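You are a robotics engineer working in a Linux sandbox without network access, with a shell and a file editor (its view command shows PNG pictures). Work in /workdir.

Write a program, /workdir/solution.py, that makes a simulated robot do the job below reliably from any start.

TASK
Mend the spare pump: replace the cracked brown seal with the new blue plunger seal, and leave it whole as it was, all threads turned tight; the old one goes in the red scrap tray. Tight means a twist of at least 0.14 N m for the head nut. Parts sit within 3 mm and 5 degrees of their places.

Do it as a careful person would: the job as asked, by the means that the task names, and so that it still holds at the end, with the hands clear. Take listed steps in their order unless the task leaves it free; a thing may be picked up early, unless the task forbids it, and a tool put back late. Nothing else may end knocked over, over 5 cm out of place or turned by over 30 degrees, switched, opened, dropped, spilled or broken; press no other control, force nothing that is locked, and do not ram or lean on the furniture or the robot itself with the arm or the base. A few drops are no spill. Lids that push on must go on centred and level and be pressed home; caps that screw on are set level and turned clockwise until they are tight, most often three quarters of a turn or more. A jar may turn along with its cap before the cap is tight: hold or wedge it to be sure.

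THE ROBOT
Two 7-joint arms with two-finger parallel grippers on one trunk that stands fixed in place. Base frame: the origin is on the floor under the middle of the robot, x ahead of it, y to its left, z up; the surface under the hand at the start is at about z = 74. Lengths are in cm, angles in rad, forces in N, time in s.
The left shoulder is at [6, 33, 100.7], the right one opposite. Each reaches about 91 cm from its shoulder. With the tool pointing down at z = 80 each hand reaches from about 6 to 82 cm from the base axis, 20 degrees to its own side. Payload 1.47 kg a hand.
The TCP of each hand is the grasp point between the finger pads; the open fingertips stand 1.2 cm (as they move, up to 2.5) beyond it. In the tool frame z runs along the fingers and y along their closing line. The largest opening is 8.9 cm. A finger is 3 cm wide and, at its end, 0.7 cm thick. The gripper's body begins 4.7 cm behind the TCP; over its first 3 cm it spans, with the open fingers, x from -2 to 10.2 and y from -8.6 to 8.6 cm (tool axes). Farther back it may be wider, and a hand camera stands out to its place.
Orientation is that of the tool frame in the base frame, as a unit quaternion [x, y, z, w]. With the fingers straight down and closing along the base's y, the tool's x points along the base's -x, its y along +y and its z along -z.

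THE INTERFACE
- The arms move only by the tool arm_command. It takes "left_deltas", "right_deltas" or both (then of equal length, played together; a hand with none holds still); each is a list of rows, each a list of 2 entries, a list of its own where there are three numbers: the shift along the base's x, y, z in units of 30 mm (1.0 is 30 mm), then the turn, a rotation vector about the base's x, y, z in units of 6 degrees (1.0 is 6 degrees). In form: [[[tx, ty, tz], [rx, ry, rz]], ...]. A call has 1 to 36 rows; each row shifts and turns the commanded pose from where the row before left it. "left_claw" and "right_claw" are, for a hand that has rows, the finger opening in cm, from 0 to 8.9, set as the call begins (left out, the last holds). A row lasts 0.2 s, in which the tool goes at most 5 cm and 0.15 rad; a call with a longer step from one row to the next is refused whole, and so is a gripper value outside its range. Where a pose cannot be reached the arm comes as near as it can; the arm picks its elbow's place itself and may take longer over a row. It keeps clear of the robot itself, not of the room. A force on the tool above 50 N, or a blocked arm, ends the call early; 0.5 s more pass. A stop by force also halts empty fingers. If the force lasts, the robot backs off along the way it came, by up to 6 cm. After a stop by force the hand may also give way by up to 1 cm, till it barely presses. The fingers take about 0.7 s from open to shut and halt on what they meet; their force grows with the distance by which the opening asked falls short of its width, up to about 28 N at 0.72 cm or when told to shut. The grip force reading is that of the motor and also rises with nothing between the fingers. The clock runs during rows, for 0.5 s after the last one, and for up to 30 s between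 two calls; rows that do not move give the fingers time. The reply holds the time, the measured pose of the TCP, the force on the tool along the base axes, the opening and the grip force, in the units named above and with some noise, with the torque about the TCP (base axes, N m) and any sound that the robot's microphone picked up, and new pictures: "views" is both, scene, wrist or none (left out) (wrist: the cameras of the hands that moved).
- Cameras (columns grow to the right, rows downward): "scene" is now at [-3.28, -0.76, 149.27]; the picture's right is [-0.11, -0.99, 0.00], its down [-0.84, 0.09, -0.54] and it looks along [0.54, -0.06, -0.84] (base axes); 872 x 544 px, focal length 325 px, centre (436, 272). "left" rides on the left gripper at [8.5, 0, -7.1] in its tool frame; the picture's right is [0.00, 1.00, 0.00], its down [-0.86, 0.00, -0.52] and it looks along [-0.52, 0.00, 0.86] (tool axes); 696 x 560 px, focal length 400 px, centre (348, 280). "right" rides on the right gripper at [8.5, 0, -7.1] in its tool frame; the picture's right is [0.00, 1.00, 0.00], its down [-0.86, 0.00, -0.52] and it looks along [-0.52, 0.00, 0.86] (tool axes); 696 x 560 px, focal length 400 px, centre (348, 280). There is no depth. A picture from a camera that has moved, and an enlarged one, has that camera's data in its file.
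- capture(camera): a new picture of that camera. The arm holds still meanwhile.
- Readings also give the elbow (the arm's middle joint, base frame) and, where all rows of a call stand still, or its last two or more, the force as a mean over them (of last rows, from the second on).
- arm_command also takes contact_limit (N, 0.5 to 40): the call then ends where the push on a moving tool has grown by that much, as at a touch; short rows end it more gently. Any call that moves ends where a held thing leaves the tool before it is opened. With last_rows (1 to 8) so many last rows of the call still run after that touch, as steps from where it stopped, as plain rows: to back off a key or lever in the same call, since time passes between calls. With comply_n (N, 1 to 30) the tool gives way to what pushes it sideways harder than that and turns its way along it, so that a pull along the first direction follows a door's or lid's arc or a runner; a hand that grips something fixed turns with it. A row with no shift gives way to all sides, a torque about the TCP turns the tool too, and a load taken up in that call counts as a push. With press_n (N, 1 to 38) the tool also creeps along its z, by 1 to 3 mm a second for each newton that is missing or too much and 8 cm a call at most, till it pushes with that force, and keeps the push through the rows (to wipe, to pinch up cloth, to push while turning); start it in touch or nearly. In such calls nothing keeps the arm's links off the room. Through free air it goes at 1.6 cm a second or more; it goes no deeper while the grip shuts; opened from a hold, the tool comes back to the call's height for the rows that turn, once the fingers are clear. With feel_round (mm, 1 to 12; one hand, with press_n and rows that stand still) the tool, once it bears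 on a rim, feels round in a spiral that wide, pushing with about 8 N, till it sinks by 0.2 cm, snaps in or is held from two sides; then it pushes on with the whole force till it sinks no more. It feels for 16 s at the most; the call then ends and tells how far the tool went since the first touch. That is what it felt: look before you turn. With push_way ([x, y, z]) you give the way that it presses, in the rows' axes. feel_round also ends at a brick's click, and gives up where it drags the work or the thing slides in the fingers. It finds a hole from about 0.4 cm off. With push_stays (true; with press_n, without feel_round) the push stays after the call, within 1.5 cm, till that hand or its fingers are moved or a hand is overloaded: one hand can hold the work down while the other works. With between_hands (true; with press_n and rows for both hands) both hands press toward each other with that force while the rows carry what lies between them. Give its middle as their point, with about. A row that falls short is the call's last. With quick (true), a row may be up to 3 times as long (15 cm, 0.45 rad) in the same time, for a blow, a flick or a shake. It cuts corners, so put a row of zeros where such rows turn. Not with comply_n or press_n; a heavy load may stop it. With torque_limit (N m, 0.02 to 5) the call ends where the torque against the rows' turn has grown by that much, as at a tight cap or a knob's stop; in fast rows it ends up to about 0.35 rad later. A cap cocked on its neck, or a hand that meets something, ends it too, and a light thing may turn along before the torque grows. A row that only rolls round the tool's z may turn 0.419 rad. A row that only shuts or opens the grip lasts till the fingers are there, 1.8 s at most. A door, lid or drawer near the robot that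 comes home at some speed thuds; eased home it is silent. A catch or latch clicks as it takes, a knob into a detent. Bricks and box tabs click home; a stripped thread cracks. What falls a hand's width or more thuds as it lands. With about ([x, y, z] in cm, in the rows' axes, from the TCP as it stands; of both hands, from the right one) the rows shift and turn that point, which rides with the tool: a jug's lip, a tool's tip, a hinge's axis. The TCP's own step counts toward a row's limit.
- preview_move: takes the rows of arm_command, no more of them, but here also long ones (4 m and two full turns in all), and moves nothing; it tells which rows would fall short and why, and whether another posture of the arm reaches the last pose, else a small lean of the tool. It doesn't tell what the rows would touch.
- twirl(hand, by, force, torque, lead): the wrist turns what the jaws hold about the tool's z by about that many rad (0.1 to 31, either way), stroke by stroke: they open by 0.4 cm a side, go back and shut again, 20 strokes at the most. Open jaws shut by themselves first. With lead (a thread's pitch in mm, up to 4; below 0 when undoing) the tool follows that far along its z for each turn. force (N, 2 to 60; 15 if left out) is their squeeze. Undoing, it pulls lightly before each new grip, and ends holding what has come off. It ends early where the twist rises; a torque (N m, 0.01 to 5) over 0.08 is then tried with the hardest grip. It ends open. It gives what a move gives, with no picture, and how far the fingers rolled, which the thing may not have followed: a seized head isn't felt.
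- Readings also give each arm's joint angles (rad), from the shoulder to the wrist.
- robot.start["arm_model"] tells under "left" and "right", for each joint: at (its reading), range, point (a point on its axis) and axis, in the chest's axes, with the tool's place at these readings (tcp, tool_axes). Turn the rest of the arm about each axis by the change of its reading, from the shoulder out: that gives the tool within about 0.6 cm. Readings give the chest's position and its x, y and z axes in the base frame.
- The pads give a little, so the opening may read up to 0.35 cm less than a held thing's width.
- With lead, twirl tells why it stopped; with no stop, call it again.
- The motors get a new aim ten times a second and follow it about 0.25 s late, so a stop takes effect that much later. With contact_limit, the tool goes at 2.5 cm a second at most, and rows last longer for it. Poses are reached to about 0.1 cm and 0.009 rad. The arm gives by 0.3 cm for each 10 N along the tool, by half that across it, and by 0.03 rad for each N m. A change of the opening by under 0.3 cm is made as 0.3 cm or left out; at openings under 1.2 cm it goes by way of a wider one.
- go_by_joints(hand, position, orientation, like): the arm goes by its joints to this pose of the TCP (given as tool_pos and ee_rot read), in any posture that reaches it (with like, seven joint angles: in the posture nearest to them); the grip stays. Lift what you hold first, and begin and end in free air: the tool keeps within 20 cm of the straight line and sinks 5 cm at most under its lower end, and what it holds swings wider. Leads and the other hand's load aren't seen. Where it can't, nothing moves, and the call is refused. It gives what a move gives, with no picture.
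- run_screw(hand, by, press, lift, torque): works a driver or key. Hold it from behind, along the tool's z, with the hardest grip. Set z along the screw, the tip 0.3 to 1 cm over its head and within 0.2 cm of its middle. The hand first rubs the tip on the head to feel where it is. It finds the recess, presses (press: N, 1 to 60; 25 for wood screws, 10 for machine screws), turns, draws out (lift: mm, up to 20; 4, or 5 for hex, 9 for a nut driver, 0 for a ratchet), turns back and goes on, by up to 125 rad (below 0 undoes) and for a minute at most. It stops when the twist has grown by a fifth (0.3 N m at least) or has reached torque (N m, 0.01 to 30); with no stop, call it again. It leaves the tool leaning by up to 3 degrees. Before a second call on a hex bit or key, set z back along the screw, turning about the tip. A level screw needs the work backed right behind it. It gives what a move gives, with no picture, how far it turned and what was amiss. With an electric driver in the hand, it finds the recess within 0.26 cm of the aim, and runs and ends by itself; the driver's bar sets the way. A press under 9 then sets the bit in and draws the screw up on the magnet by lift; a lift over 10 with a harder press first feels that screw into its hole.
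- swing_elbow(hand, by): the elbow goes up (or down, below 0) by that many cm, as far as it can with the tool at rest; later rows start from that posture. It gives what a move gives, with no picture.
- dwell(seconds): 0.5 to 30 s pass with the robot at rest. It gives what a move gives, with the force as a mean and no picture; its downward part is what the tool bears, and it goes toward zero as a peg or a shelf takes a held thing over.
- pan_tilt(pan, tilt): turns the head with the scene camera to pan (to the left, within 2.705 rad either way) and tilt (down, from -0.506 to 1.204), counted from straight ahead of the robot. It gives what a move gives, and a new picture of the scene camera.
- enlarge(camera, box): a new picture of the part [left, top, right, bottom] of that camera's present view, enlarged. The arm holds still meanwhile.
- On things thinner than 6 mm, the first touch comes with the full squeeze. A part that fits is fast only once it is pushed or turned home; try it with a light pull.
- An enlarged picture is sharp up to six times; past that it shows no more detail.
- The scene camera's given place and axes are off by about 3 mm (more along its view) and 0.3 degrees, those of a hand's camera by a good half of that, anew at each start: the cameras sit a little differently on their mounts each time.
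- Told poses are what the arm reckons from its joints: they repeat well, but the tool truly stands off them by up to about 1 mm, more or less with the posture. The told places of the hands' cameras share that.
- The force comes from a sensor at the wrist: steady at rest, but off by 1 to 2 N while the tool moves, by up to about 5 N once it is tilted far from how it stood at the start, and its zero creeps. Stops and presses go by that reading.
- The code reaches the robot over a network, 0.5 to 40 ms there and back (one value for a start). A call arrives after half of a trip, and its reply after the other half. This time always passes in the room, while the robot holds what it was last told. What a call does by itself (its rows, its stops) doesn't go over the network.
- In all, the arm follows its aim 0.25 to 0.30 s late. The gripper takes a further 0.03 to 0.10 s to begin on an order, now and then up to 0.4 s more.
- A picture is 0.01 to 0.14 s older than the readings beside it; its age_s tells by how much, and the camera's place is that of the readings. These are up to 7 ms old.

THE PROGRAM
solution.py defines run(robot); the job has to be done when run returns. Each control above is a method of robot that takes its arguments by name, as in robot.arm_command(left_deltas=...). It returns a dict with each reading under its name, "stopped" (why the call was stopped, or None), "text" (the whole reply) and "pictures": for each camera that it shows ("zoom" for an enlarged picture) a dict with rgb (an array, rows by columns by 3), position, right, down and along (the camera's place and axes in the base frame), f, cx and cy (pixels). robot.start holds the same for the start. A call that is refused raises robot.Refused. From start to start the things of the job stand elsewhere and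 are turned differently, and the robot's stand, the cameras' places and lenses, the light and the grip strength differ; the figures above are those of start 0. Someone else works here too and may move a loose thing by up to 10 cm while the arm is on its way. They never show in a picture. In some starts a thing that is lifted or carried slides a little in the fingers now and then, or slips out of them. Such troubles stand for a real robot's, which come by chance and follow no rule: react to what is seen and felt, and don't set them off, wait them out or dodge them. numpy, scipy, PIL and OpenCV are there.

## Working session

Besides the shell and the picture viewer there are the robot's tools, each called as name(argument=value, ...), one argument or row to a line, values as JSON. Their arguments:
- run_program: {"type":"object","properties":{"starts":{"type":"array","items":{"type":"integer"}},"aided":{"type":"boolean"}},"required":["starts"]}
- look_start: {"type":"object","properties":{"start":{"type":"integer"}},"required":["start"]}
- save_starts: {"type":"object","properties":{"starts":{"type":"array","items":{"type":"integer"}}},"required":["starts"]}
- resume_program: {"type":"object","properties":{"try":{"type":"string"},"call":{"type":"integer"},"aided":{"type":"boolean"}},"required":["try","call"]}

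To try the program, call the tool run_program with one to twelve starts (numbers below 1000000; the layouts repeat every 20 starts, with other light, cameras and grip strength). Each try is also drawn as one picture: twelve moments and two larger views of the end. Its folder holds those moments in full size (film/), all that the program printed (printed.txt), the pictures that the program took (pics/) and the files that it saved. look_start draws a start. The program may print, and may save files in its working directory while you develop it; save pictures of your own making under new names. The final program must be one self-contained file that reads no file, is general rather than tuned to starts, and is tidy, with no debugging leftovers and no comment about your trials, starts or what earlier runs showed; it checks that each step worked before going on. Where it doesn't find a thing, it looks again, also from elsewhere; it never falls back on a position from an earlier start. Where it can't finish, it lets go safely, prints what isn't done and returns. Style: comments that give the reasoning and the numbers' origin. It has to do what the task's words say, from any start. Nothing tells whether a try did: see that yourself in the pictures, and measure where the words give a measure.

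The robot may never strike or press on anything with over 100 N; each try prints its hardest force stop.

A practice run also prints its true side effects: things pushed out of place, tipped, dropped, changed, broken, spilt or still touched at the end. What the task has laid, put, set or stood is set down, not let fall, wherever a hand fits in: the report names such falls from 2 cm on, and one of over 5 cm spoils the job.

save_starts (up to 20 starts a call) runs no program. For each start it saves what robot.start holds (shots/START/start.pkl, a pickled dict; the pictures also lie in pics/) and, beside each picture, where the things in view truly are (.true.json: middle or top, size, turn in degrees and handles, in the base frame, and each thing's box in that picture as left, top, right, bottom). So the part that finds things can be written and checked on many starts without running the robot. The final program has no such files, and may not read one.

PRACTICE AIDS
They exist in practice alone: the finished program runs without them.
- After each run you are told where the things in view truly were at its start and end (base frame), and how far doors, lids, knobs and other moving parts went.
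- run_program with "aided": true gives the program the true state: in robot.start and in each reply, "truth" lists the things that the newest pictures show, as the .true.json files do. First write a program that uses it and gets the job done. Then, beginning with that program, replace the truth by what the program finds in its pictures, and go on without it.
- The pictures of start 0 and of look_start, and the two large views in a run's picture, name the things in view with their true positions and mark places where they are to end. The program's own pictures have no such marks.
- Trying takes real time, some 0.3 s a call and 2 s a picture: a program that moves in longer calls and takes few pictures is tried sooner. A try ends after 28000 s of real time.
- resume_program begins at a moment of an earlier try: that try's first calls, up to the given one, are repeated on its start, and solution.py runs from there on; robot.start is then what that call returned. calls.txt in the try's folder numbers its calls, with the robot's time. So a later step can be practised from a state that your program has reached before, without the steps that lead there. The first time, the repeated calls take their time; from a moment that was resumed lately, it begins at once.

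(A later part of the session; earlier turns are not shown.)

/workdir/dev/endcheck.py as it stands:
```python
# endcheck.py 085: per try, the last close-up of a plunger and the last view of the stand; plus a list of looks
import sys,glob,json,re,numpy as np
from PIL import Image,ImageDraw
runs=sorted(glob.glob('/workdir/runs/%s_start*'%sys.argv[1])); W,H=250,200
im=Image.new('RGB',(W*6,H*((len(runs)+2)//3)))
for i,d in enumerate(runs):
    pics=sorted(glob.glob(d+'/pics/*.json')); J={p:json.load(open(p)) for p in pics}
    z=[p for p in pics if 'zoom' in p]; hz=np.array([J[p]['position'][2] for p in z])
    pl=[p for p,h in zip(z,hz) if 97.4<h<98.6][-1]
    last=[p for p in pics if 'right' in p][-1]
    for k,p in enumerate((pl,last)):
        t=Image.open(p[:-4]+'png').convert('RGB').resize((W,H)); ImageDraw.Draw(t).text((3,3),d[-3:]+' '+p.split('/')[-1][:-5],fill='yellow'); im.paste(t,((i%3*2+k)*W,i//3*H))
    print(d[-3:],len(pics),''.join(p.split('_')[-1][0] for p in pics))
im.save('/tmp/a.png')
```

View /tmp/a.png

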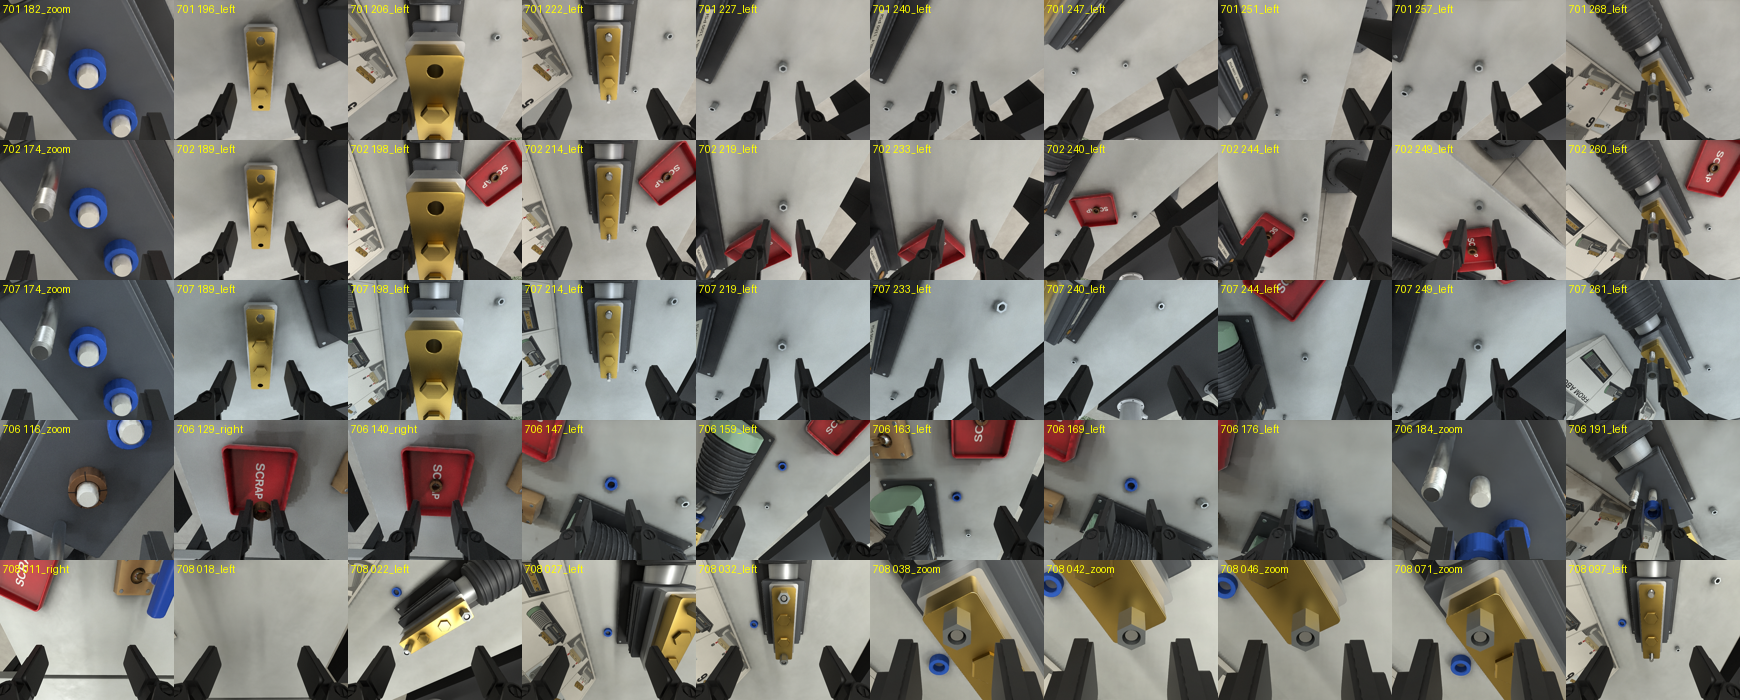

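run_program(
  starts=[710,711,712,713,714,715,716,717,718,719],
)

```text
start 710: the program ran to its end; ended at 1048 s after 347 calls; force stops 0; side effects: none; picture: runs/086_start710/film.png
truly, at the start (base frame, cm): blue plunger seal middle [33.9, 3.3, 74.5], turned -145.0 degrees; seal case middle [46.5, 15.0, 83.4], turned -90.0 degrees; brass pump head middle [46.5, 15.0, 86.2], turned -90.0 degrees; head nut middle [46.5, 20.6, 87.8], turned -90.0 degrees; head nut middle [46.5, 9.4, 87.8], turned -90.0 degrees; red scrap tray top [29.2, -13.2, 74.4], turned 34.0 degrees; tee socket wrench middle [47.0, -18.0, 79.5], turned -90.0 degrees; red scrap tray middle [29.2, -13.2, 75.3], turned 34.0 degrees
truly, at the end (base frame, cm): seal case middle [46.5, 15.0, 83.4], turned -90.0 degrees; brass pump head middle [46.5, 15.0, 86.2], turned -90.0 degrees; head nut middle [46.5, 20.6, 87.8], turned -117.0 degrees; head nut middle [46.5, 9.4, 87.8], turned -173.0 degrees; cracked brown seal middle [29.1, -13.3, 74.9], turned -79.0 degrees; red scrap tray top [29.2, -13.2, 74.4], turned 34.0 degrees; tee socket wrench middle [47.0, -18.0, 79.5], turned -90.0 degrees
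The pump is mended.

start 711: the program ran to its end; ended at 1081 s after 342 calls; force stops 0; side effects: none; picture: runs/086_start711/film.png
truly, at the start (base frame, cm): blue plunger seal middle [62.5, -13.5, 74.5], turned -10.0 degrees; seal case middle [46.5, 5.0, 83.4], turned -90.0 degrees; brass pump head middle [46.5, 5.0, 86.2], turned -90.0 degrees; head nut middle [46.5, 10.6, 87.8], turned -90.0 degrees; head nut middle [46.5, -0.6, 87.8], turned -90.0 degrees; red scrap tray top [31.0, -31.0, 74.4], turned -90.0 degrees; tee socket wrench middle [47.0, -28.0, 79.5], turned -90.0 degrees; red scrap tray middle [31.0, -31.0, 75.3], turned -90.0 degrees
truly, at the end (base frame, cm): seal case middle [46.5, 5.0, 83.4], turned -90.0 degrees; brass pump head middle [46.5, 5.1, 86.2], turned -90.0 degrees; head nut middle [46.5, 10.6, 87.8], turned -113.0 degrees; head nut middle [46.5, -0.6, 87.8], turned -172.0 degrees; cracked brown seal middle [30.9, -31.1, 74.9], turned -89.0 degrees; red scrap tray top [31.0, -31.0, 74.4], turned -90.0 degrees; red scrap tray middle [31.0, -31.0, 75.3], turned -90.0 degrees; tee socket wrench middle [47.0, -28.1, 79.5], turned -90.0 degrees
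The pump is mended.

start 712: the program ran to its end; ended at 1038 s after 344 calls; force stops 0; side effects: none; picture: runs/086_start712/film.png
truly, at the start (base frame, cm): blue plunger seal middle [37.0, -6.0, 74.5], turned 177.0 degrees; seal case middle [56.5, 0.0, 83.4], turned -90.0 degrees; brass pump head middle [56.5, 0.0, 86.2], turned -90.0 degrees; head nut middle [56.5, 5.6, 87.8], turned -90.0 degrees; head nut middle [56.5, -5.6, 87.8], turned -90.0 degrees; red scrap tray top [38.8, -23.3, 74.4], turned -177.0 degrees; red scrap tray middle [38.8, -23.3, 75.3], turned -177.0 degrees; tee socket wrench middle [57.0, -33.0, 79.5], turned -90.0 degrees
truly, at the end (base frame, cm): seal case middle [56.5, 0.0, 83.4], turned -89.0 degrees; brass pump head middle [56.5, 0.0, 86.2], turned -89.0 degrees; head nut middle [56.5, 5.6, 87.8], turned -110.0 degrees; head nut middle [56.5, -5.6, 87.8], turned -171.0 degrees; cracked brown seal middle [38.9, -23.3, 74.9], turned -89.0 degrees; red scrap tray top [38.8, -23.3, 74.4], turned -177.0 degrees; red scrap tray middle [38.8, -23.3, 75.3], turned -177.0 degrees; tee socket wrench middle [57.0, -33.1, 79.5], turned -90.0 degrees
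The pump is mended.

start 713: the program ran to its end; ended at 1046 s after 346 calls; force stops 0; side effects: none; picture: runs/086_start713/film.png
truly, at the start (base frame, cm): blue plunger seal middle [38.1, 4.9, 74.5], turned -115.0 degrees; seal case middle [51.5, 10.0, 83.4], turned -90.0 degrees; brass pump head middle [51.5, 10.0, 86.2], turned -90.0 degrees; head nut middle [51.5, 15.6, 87.8], turned -90.0 degrees; head nut middle [51.5, 4.4, 87.8], turned -90.0 degrees; red scrap tray top [33.2, -16.1, 74.4], turned -109.0 degrees; tee socket wrench middle [52.0, -23.0, 79.5], turned -90.0 degrees; red scrap tray middle [33.2, -16.1, 75.3], turned -109.0 degrees; pump leaflet middle [71.4, 1.1, 87.3], turned -88.0 degrees
truly, at the end (base frame, cm): seal case middle [51.5, 10.1, 83.4], turned -90.0 degrees; brass pump head middle [51.5, 10.1, 86.2], turned -90.0 degrees; head nut middle [51.5, 15.6, 87.8], turned -180.0 degrees; head nut middle [51.5, 4.4, 87.8], turned -176.0 degrees; cracked brown seal middle [33.3, -16.1, 74.9], turned -89.0 degrees; red scrap tray top [33.2, -16.1, 74.4], turned -109.0 degrees; tee socket wrench middle [52.0, -23.0, 79.5], turned -90.0 degrees
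The pump is mended.

start 714: the program ran to its end; ended at 1301 s after 533 calls; force stops 0; side effects: none; picture: runs/086_start714/film.png
truly, at the start (base frame, cm): blue plunger seal middle [38.9, -32.3, 74.5], turned -98.0 degrees; seal case middle [46.5, 0.0, 83.4], turned -90.0 degrees; brass pump head middle [46.5, 0.0, 86.2], turned -90.0 degrees; head nut middle [46.5, 5.6, 87.8], turned -90.0 degrees; head nut middle [46.5, -5.6, 87.8], turned -90.0 degrees; red scrap tray top [28.4, -10.2, 74.4], turned 147.0 degrees; tee socket wrench middle [47.0, -33.0, 79.5], turned -90.0 degrees; red scrap tray middle [28.4, -10.2, 75.3], turned 147.0 degrees
truly, at the end (base frame, cm): seal case middle [46.5, 0.0, 83.4], turned -90.0 degrees; brass pump head middle [46.5, 0.0, 86.2], turned -90.0 degrees; head nut middle [46.5, 5.6, 87.8], turned -110.0 degrees; head nut middle [46.5, -5.6, 87.8], turned -169.0 degrees; cracked brown seal middle [28.5, -10.2, 74.9], turned -89.0 degrees; red scrap tray top [28.4, -10.2, 74.4], turned 147.0 degrees; tee socket wrench middle [47.0, -33.1, 79.5], turned -90.0 degrees
The pump is mended.

start 715: the program ran to its end; ended at 1091 s after 391 calls; force stops 0; side effects: none; picture: runs/086_start715/film.png
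truly, at the start (base frame, cm): blue plunger seal middle [37.7, 15.5, 74.5], turned -90.0 degrees; seal case middle [51.5, 15.0, 83.4], turned -90.0 degrees; brass pump head middle [51.5, 15.0, 86.2], turned -90.0 degrees; head nut middle [51.5, 20.6, 87.8], turned -90.0 degrees; head nut middle [51.5, 9.4, 87.8], turned -90.0 degrees; red scrap tray top [33.0, -7.8, 74.4], turned -134.0 degrees; tee socket wrench middle [52.0, -18.0, 79.5], turned -90.0 degrees; red scrap tray middle [33.0, -7.8, 75.3], turned -134.0 degrees
truly, at the end (base frame, cm): seal case middle [51.5, 15.0, 83.4], turned -90.0 degrees; brass pump head middle [51.5, 15.1, 86.2], turned -90.0 degrees; head nut middle [51.5, 20.6, 87.8], turned -56.0 degrees; head nut middle [51.5, 9.4, 87.8], turned -173.0 degrees; cracked brown seal middle [32.9, -8.0, 74.9], turned -89.0 degrees; red scrap tray top [33.0, -7.8, 74.4], turned -134.0 degrees
The pump is mended.

start 716: the program ran to its end; ended at 1073 s after 363 calls; force stops 0; side effects: none; picture: runs/086_start716/film.png
truly, at the start (base frame, cm): blue plunger seal middle [33.3, -14.2, 74.5], turned -14.0 degrees; seal case middle [46.5, 10.0, 83.4], turned -90.0 degrees; brass pump head middle [46.5, 10.0, 86.2], turned -90.0 degrees; head nut middle [46.5, 15.6, 87.8], turned -90.0 degrees; head nut middle [46.5, 4.4, 87.8], turned -90.0 degrees; red scrap tray top [31.0, -26.0, 74.4], turned -90.0 degrees; tee socket wrench middle [47.0, -23.0, 79.5], turned -90.0 degrees; red scrap tray middle [31.0, -26.0, 75.3], turned -90.0 degrees; pump leaflet middle [70.1, 12.6, 87.3], turned -92.0 degrees
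truly, at the end (base frame, cm): seal case middle [46.5, 9.9, 83.4], turned -90.0 degrees; brass pump head middle [46.5, 9.9, 86.2], turned -90.0 degrees; head nut middle [46.5, 15.6, 87.8], turned -109.0 degrees; head nut middle [46.5, 4.4, 87.8], turned -174.0 degrees; cracked brown seal middle [31.0, -26.0, 74.9], turned -89.0 degrees; red scrap tray top [31.0, -26.0, 74.4], turned -90.0 degrees; red scrap tray middle [31.0, -26.0, 75.3], turned -90.0 degrees; tee socket wrench middle [47.0, -23.1, 79.5], turned -90.0 degrees
The pump is mended.

start 717: the program ran to its end; ended at 1077 s after 358 calls; force stops 0; side effects: none; picture: runs/086_start717/film.png
truly, at the start (base frame, cm): blue plunger seal middle [37.0, -8.4, 74.5], turned 68.0 degrees; seal case middle [46.5, 0.0, 83.4], turned -90.0 degrees; brass pump head middle [46.5, 0.0, 86.2], turned -90.0 degrees; head nut middle [46.5, 5.6, 87.8], turned -90.0 degrees; head nut middle [46.5, -5.6, 87.8], turned -90.0 degrees; red scrap tray top [27.4, -23.5, 74.4], turned 170.0 degrees; tee socket wrench middle [47.0, -33.0, 79.5], turned -90.0 degrees; red scrap tray middle [27.4, -23.5, 75.3], turned 170.0 degrees; pump leaflet middle [69.0, -7.8, 87.3], turned -89.0 degrees
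truly, at the end (base frame, cm): seal case middle [46.5, 0.0, 83.4], turned -90.0 degrees; brass pump head middle [46.5, 0.0, 86.2], turned -90.0 degrees; head nut middle [46.5, 5.6, 87.8], turned -110.0 degrees; head nut middle [46.5, -5.6, 87.8], turned -110.0 degrees; cracked brown seal middle [27.5, -23.5, 74.9], turned -89.0 degrees; red scrap tray top [27.4, -23.5, 74.4], turned 170.0 degrees; tee socket wrench middle [47.0, -33.1, 79.5], turned -90.0 degrees; red scrap tray middle [27.4, -23.5, 75.3], turned 170.0 degrees
The pump is mended.

start 718: the program ran to its end; ended at 1146 s after 429 calls; force stops 0; side effects: none; picture: runs/086_start718/film.png
truly, at the start (base frame, cm): blue plunger seal middle [42.4, -21.0, 74.5], turned -146.0 degrees; seal case middle [56.5, 10.0, 83.4], turned -90.0 degrees; brass pump head middle [56.5, 10.0, 86.2], turned -90.0 degrees; head nut middle [56.5, 15.6, 87.8], turned -90.0 degrees; head nut middle [56.5, 4.4, 87.8], turned -90.0 degrees; red scrap tray top [34.7, -2.9, 74.4], turned -83.0 degrees; red scrap tray middle [34.7, -2.9, 75.3], turned -83.0 degrees; tee socket wrench middle [57.0, -23.0, 79.5], turned -90.0 degrees
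truly, at the end (base frame, cm): seal case middle [56.6, 10.0, 83.4], turned -90.0 degrees; brass pump head middle [56.6, 10.0, 86.2], turned -90.0 degrees; head nut middle [56.5, 15.6, 87.8], turned -114.0 degrees; head nut middle [56.5, 4.4, 87.8], turned -174.0 degrees; cracked brown seal middle [34.7, -2.8, 74.9], turned -90.0 degrees; red scrap tray top [34.7, -2.9, 74.4], turned -83.0 degrees
The pump is mended.

start 719: the program ran to its end; ended at 1096 s after 401 calls; force stops 0; side effects: none; picture: runs/086_start719/film.png
truly, at the start (base frame, cm): blue plunger seal middle [35.6, -4.0, 74.5], turned -109.0 degrees; seal case middle [46.5, 15.0, 83.4], turned -90.0 degrees; brass pump head middle [46.5, 15.0, 86.2], turned -90.0 degrees; head nut middle [46.5, 20.6, 87.8], turned -90.0 degrees; head nut middle [46.5, 9.4, 87.8], turned -90.0 degrees; red scrap tray top [31.2, -16.6, 74.4], turned 12.0 degrees; tee socket wrench middle [47.0, -18.0, 79.5], turned -90.0 degrees; red scrap tray middle [31.2, -16.6, 75.3], turned 12.0 degrees; pump leaflet middle [70.1, 1.5, 87.3], turned -84.0 degrees
truly, at the end (base frame, cm): seal case middle [46.5, 15.0, 83.4], turned -90.0 degrees; brass pump head middle [46.5, 15.0, 86.2], turned -90.0 degrees; head nut middle [46.5, 20.6, 87.8], turned -120.0 degrees; head nut middle [46.5, 9.4, 87.8], turned -171.0 degrees; cracked brown seal middle [31.2, -16.6, 74.9], turned -89.0 degrees; red scrap tray top [31.2, -16.6, 74.4], turned 12.0 degrees; tee socket wrench middle [47.0, -18.0, 79.5], turned -90.0 degrees
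The pump is mended.
```

```bash
cd /workdir; python3 dev/endcheck.py 086; cp /tmp/a.png /tmp/end.png; cmp solution.py dev/solution_085.py && echo same
```

```text
710 35 lrssrllzzzzlzzllllzlzlllllzllzrrrrr
711 35 lrssrllzzzzlzzllrrzrzlllllzllzrrrrr
712 35 lrssrllzzzzlzzllllzlzlllllzllzrrrrr
713 35 lrssrllzzzzlzzllllzlzlllllzllzrrrrr
714 55 lrssrllzzzzlzzlllrrzrzrllzlzlllllzllzrrrrrrrrrrrrrrrrrr
715 39 lrssrllzzzzlzzllllllllzlzlllllzllzrrrrr
716 36 lrssrlllzzzzlzzllllzlzlllllzllzrrrrr
717 35 lrssrllzzzzlzzllllzlzlllllzllzrrrrr
718 46 lrssrllzzzzlzzlllllrllzlzlllzlzllllllzllzrrrrr
719 41 lrssrllzzzzlzzllllzlzlllzlzlllllzllzrrrrr
same
```

View /tmp/end.png

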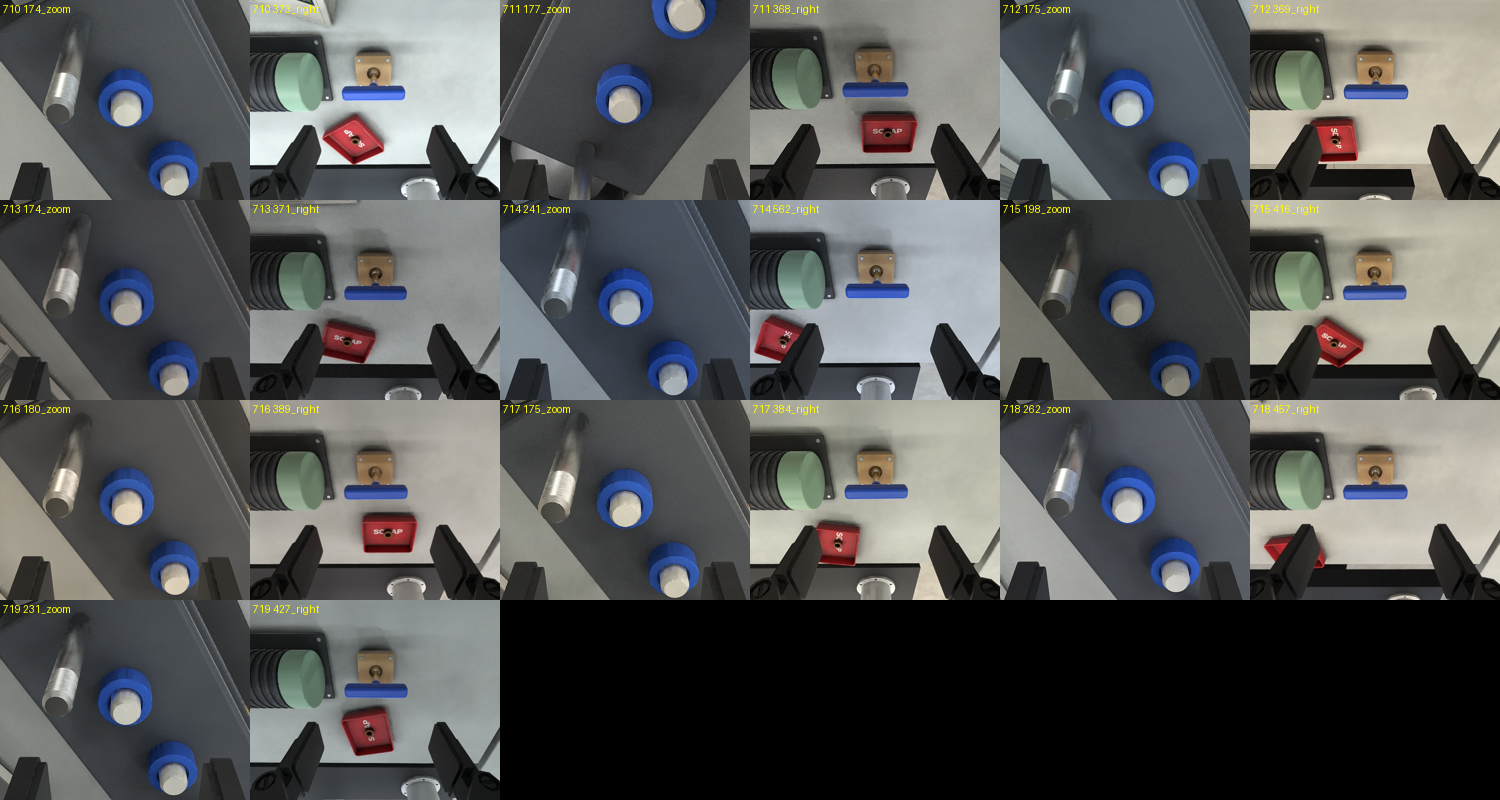

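```bash
cd /workdir && python3 - <<'E'
import glob,json
from PIL import Image,ImageDraw
W,H=174,140
rows=[('714',15,25),('714',35,45),('714',45,55),('715',13,23),('716',3,13),('718',13,23),('718',23,33),('718',33,43),('719',17,27)]
im=Image.new('RGB',(W*10,H*len(rows)))
for r,(s,a,b) in enumerate(rows):
    pics=sorted(glob.glob('runs/086_start%s/pics/*.png'%s))[a:b]
    for k,p in enumerate(pics):
        t=Image.open(p).convert('RGB').resize((W,H)); ImageDraw.Draw(t).text((3,3),s+' '+p.split('/')[-1][:-4],fill='yellow'); im.paste(t,(k*W,r*H))
im.save('/tmp/a.png')
E
```

```text
(no output)
```

View /tmp/a.png

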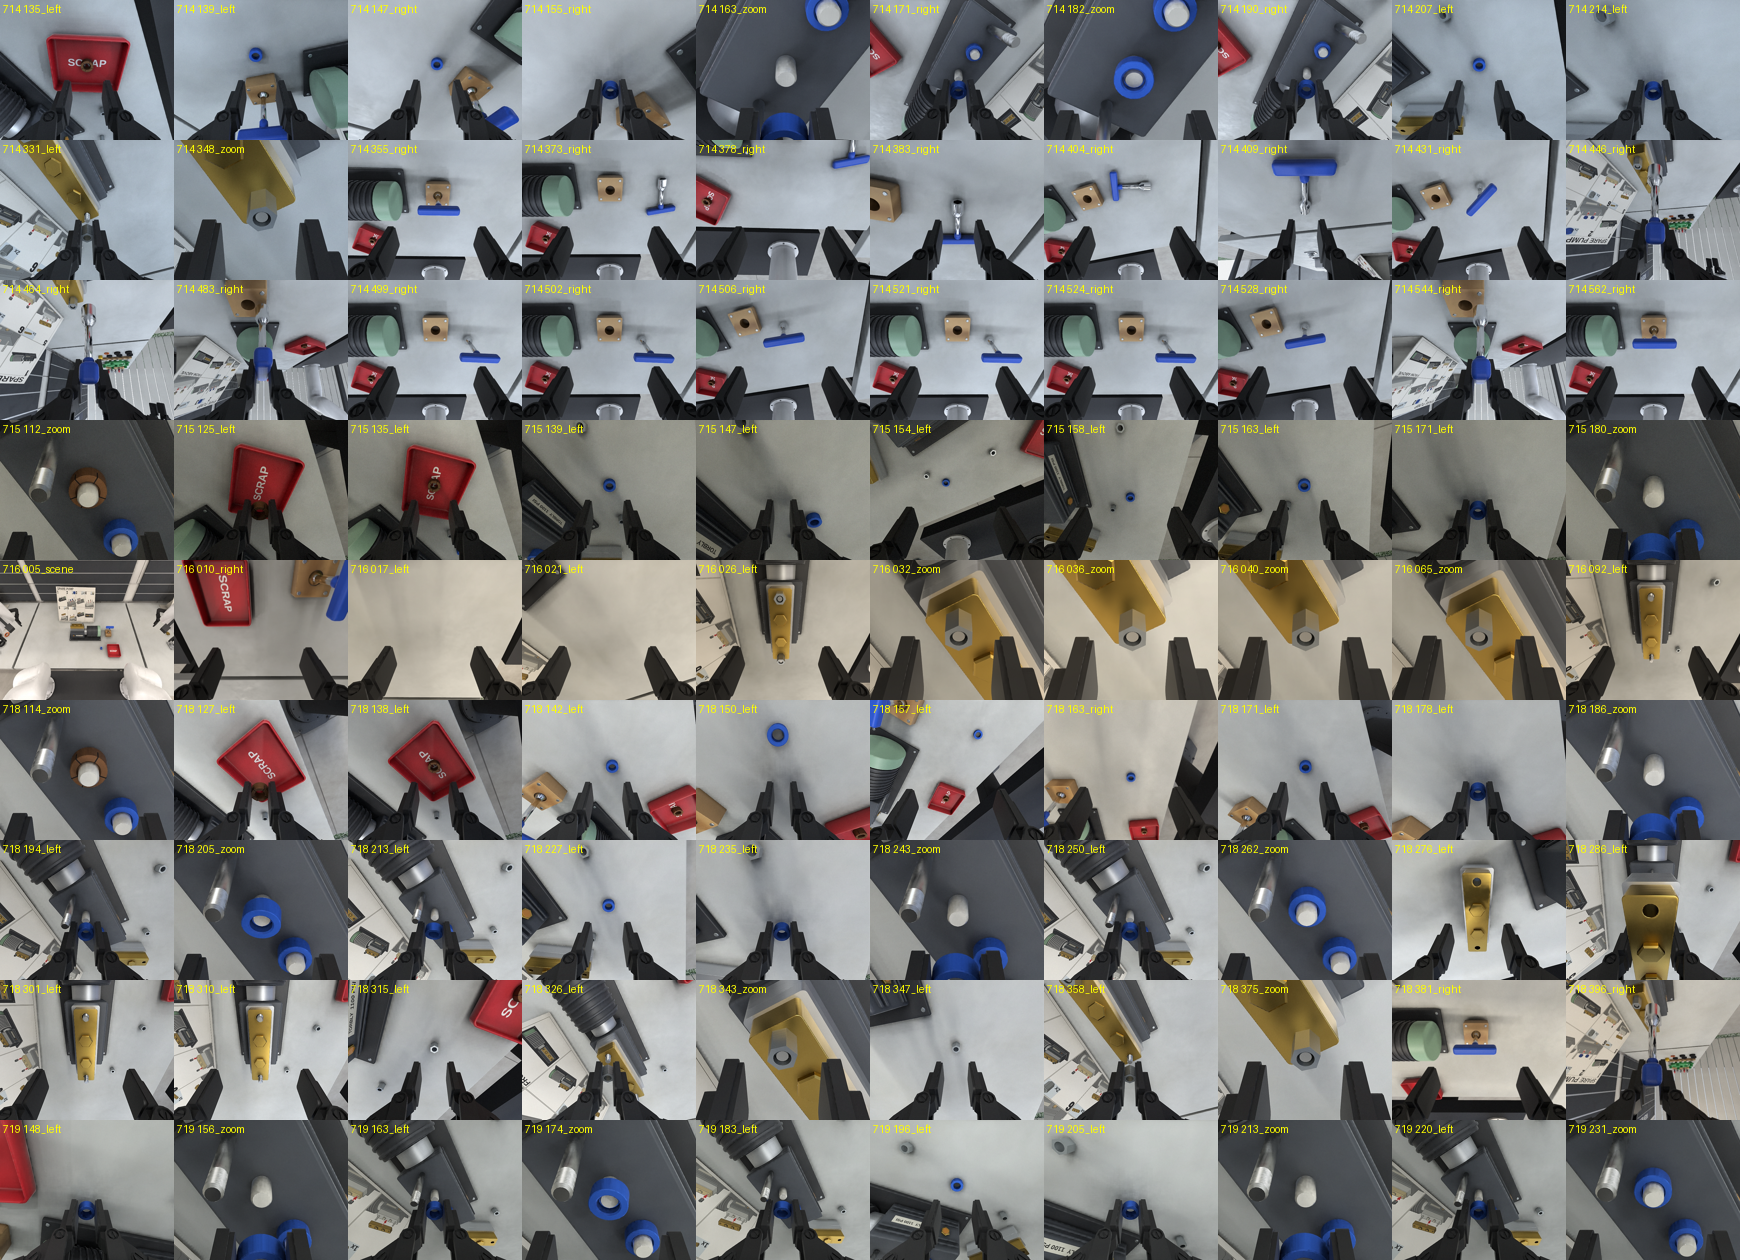

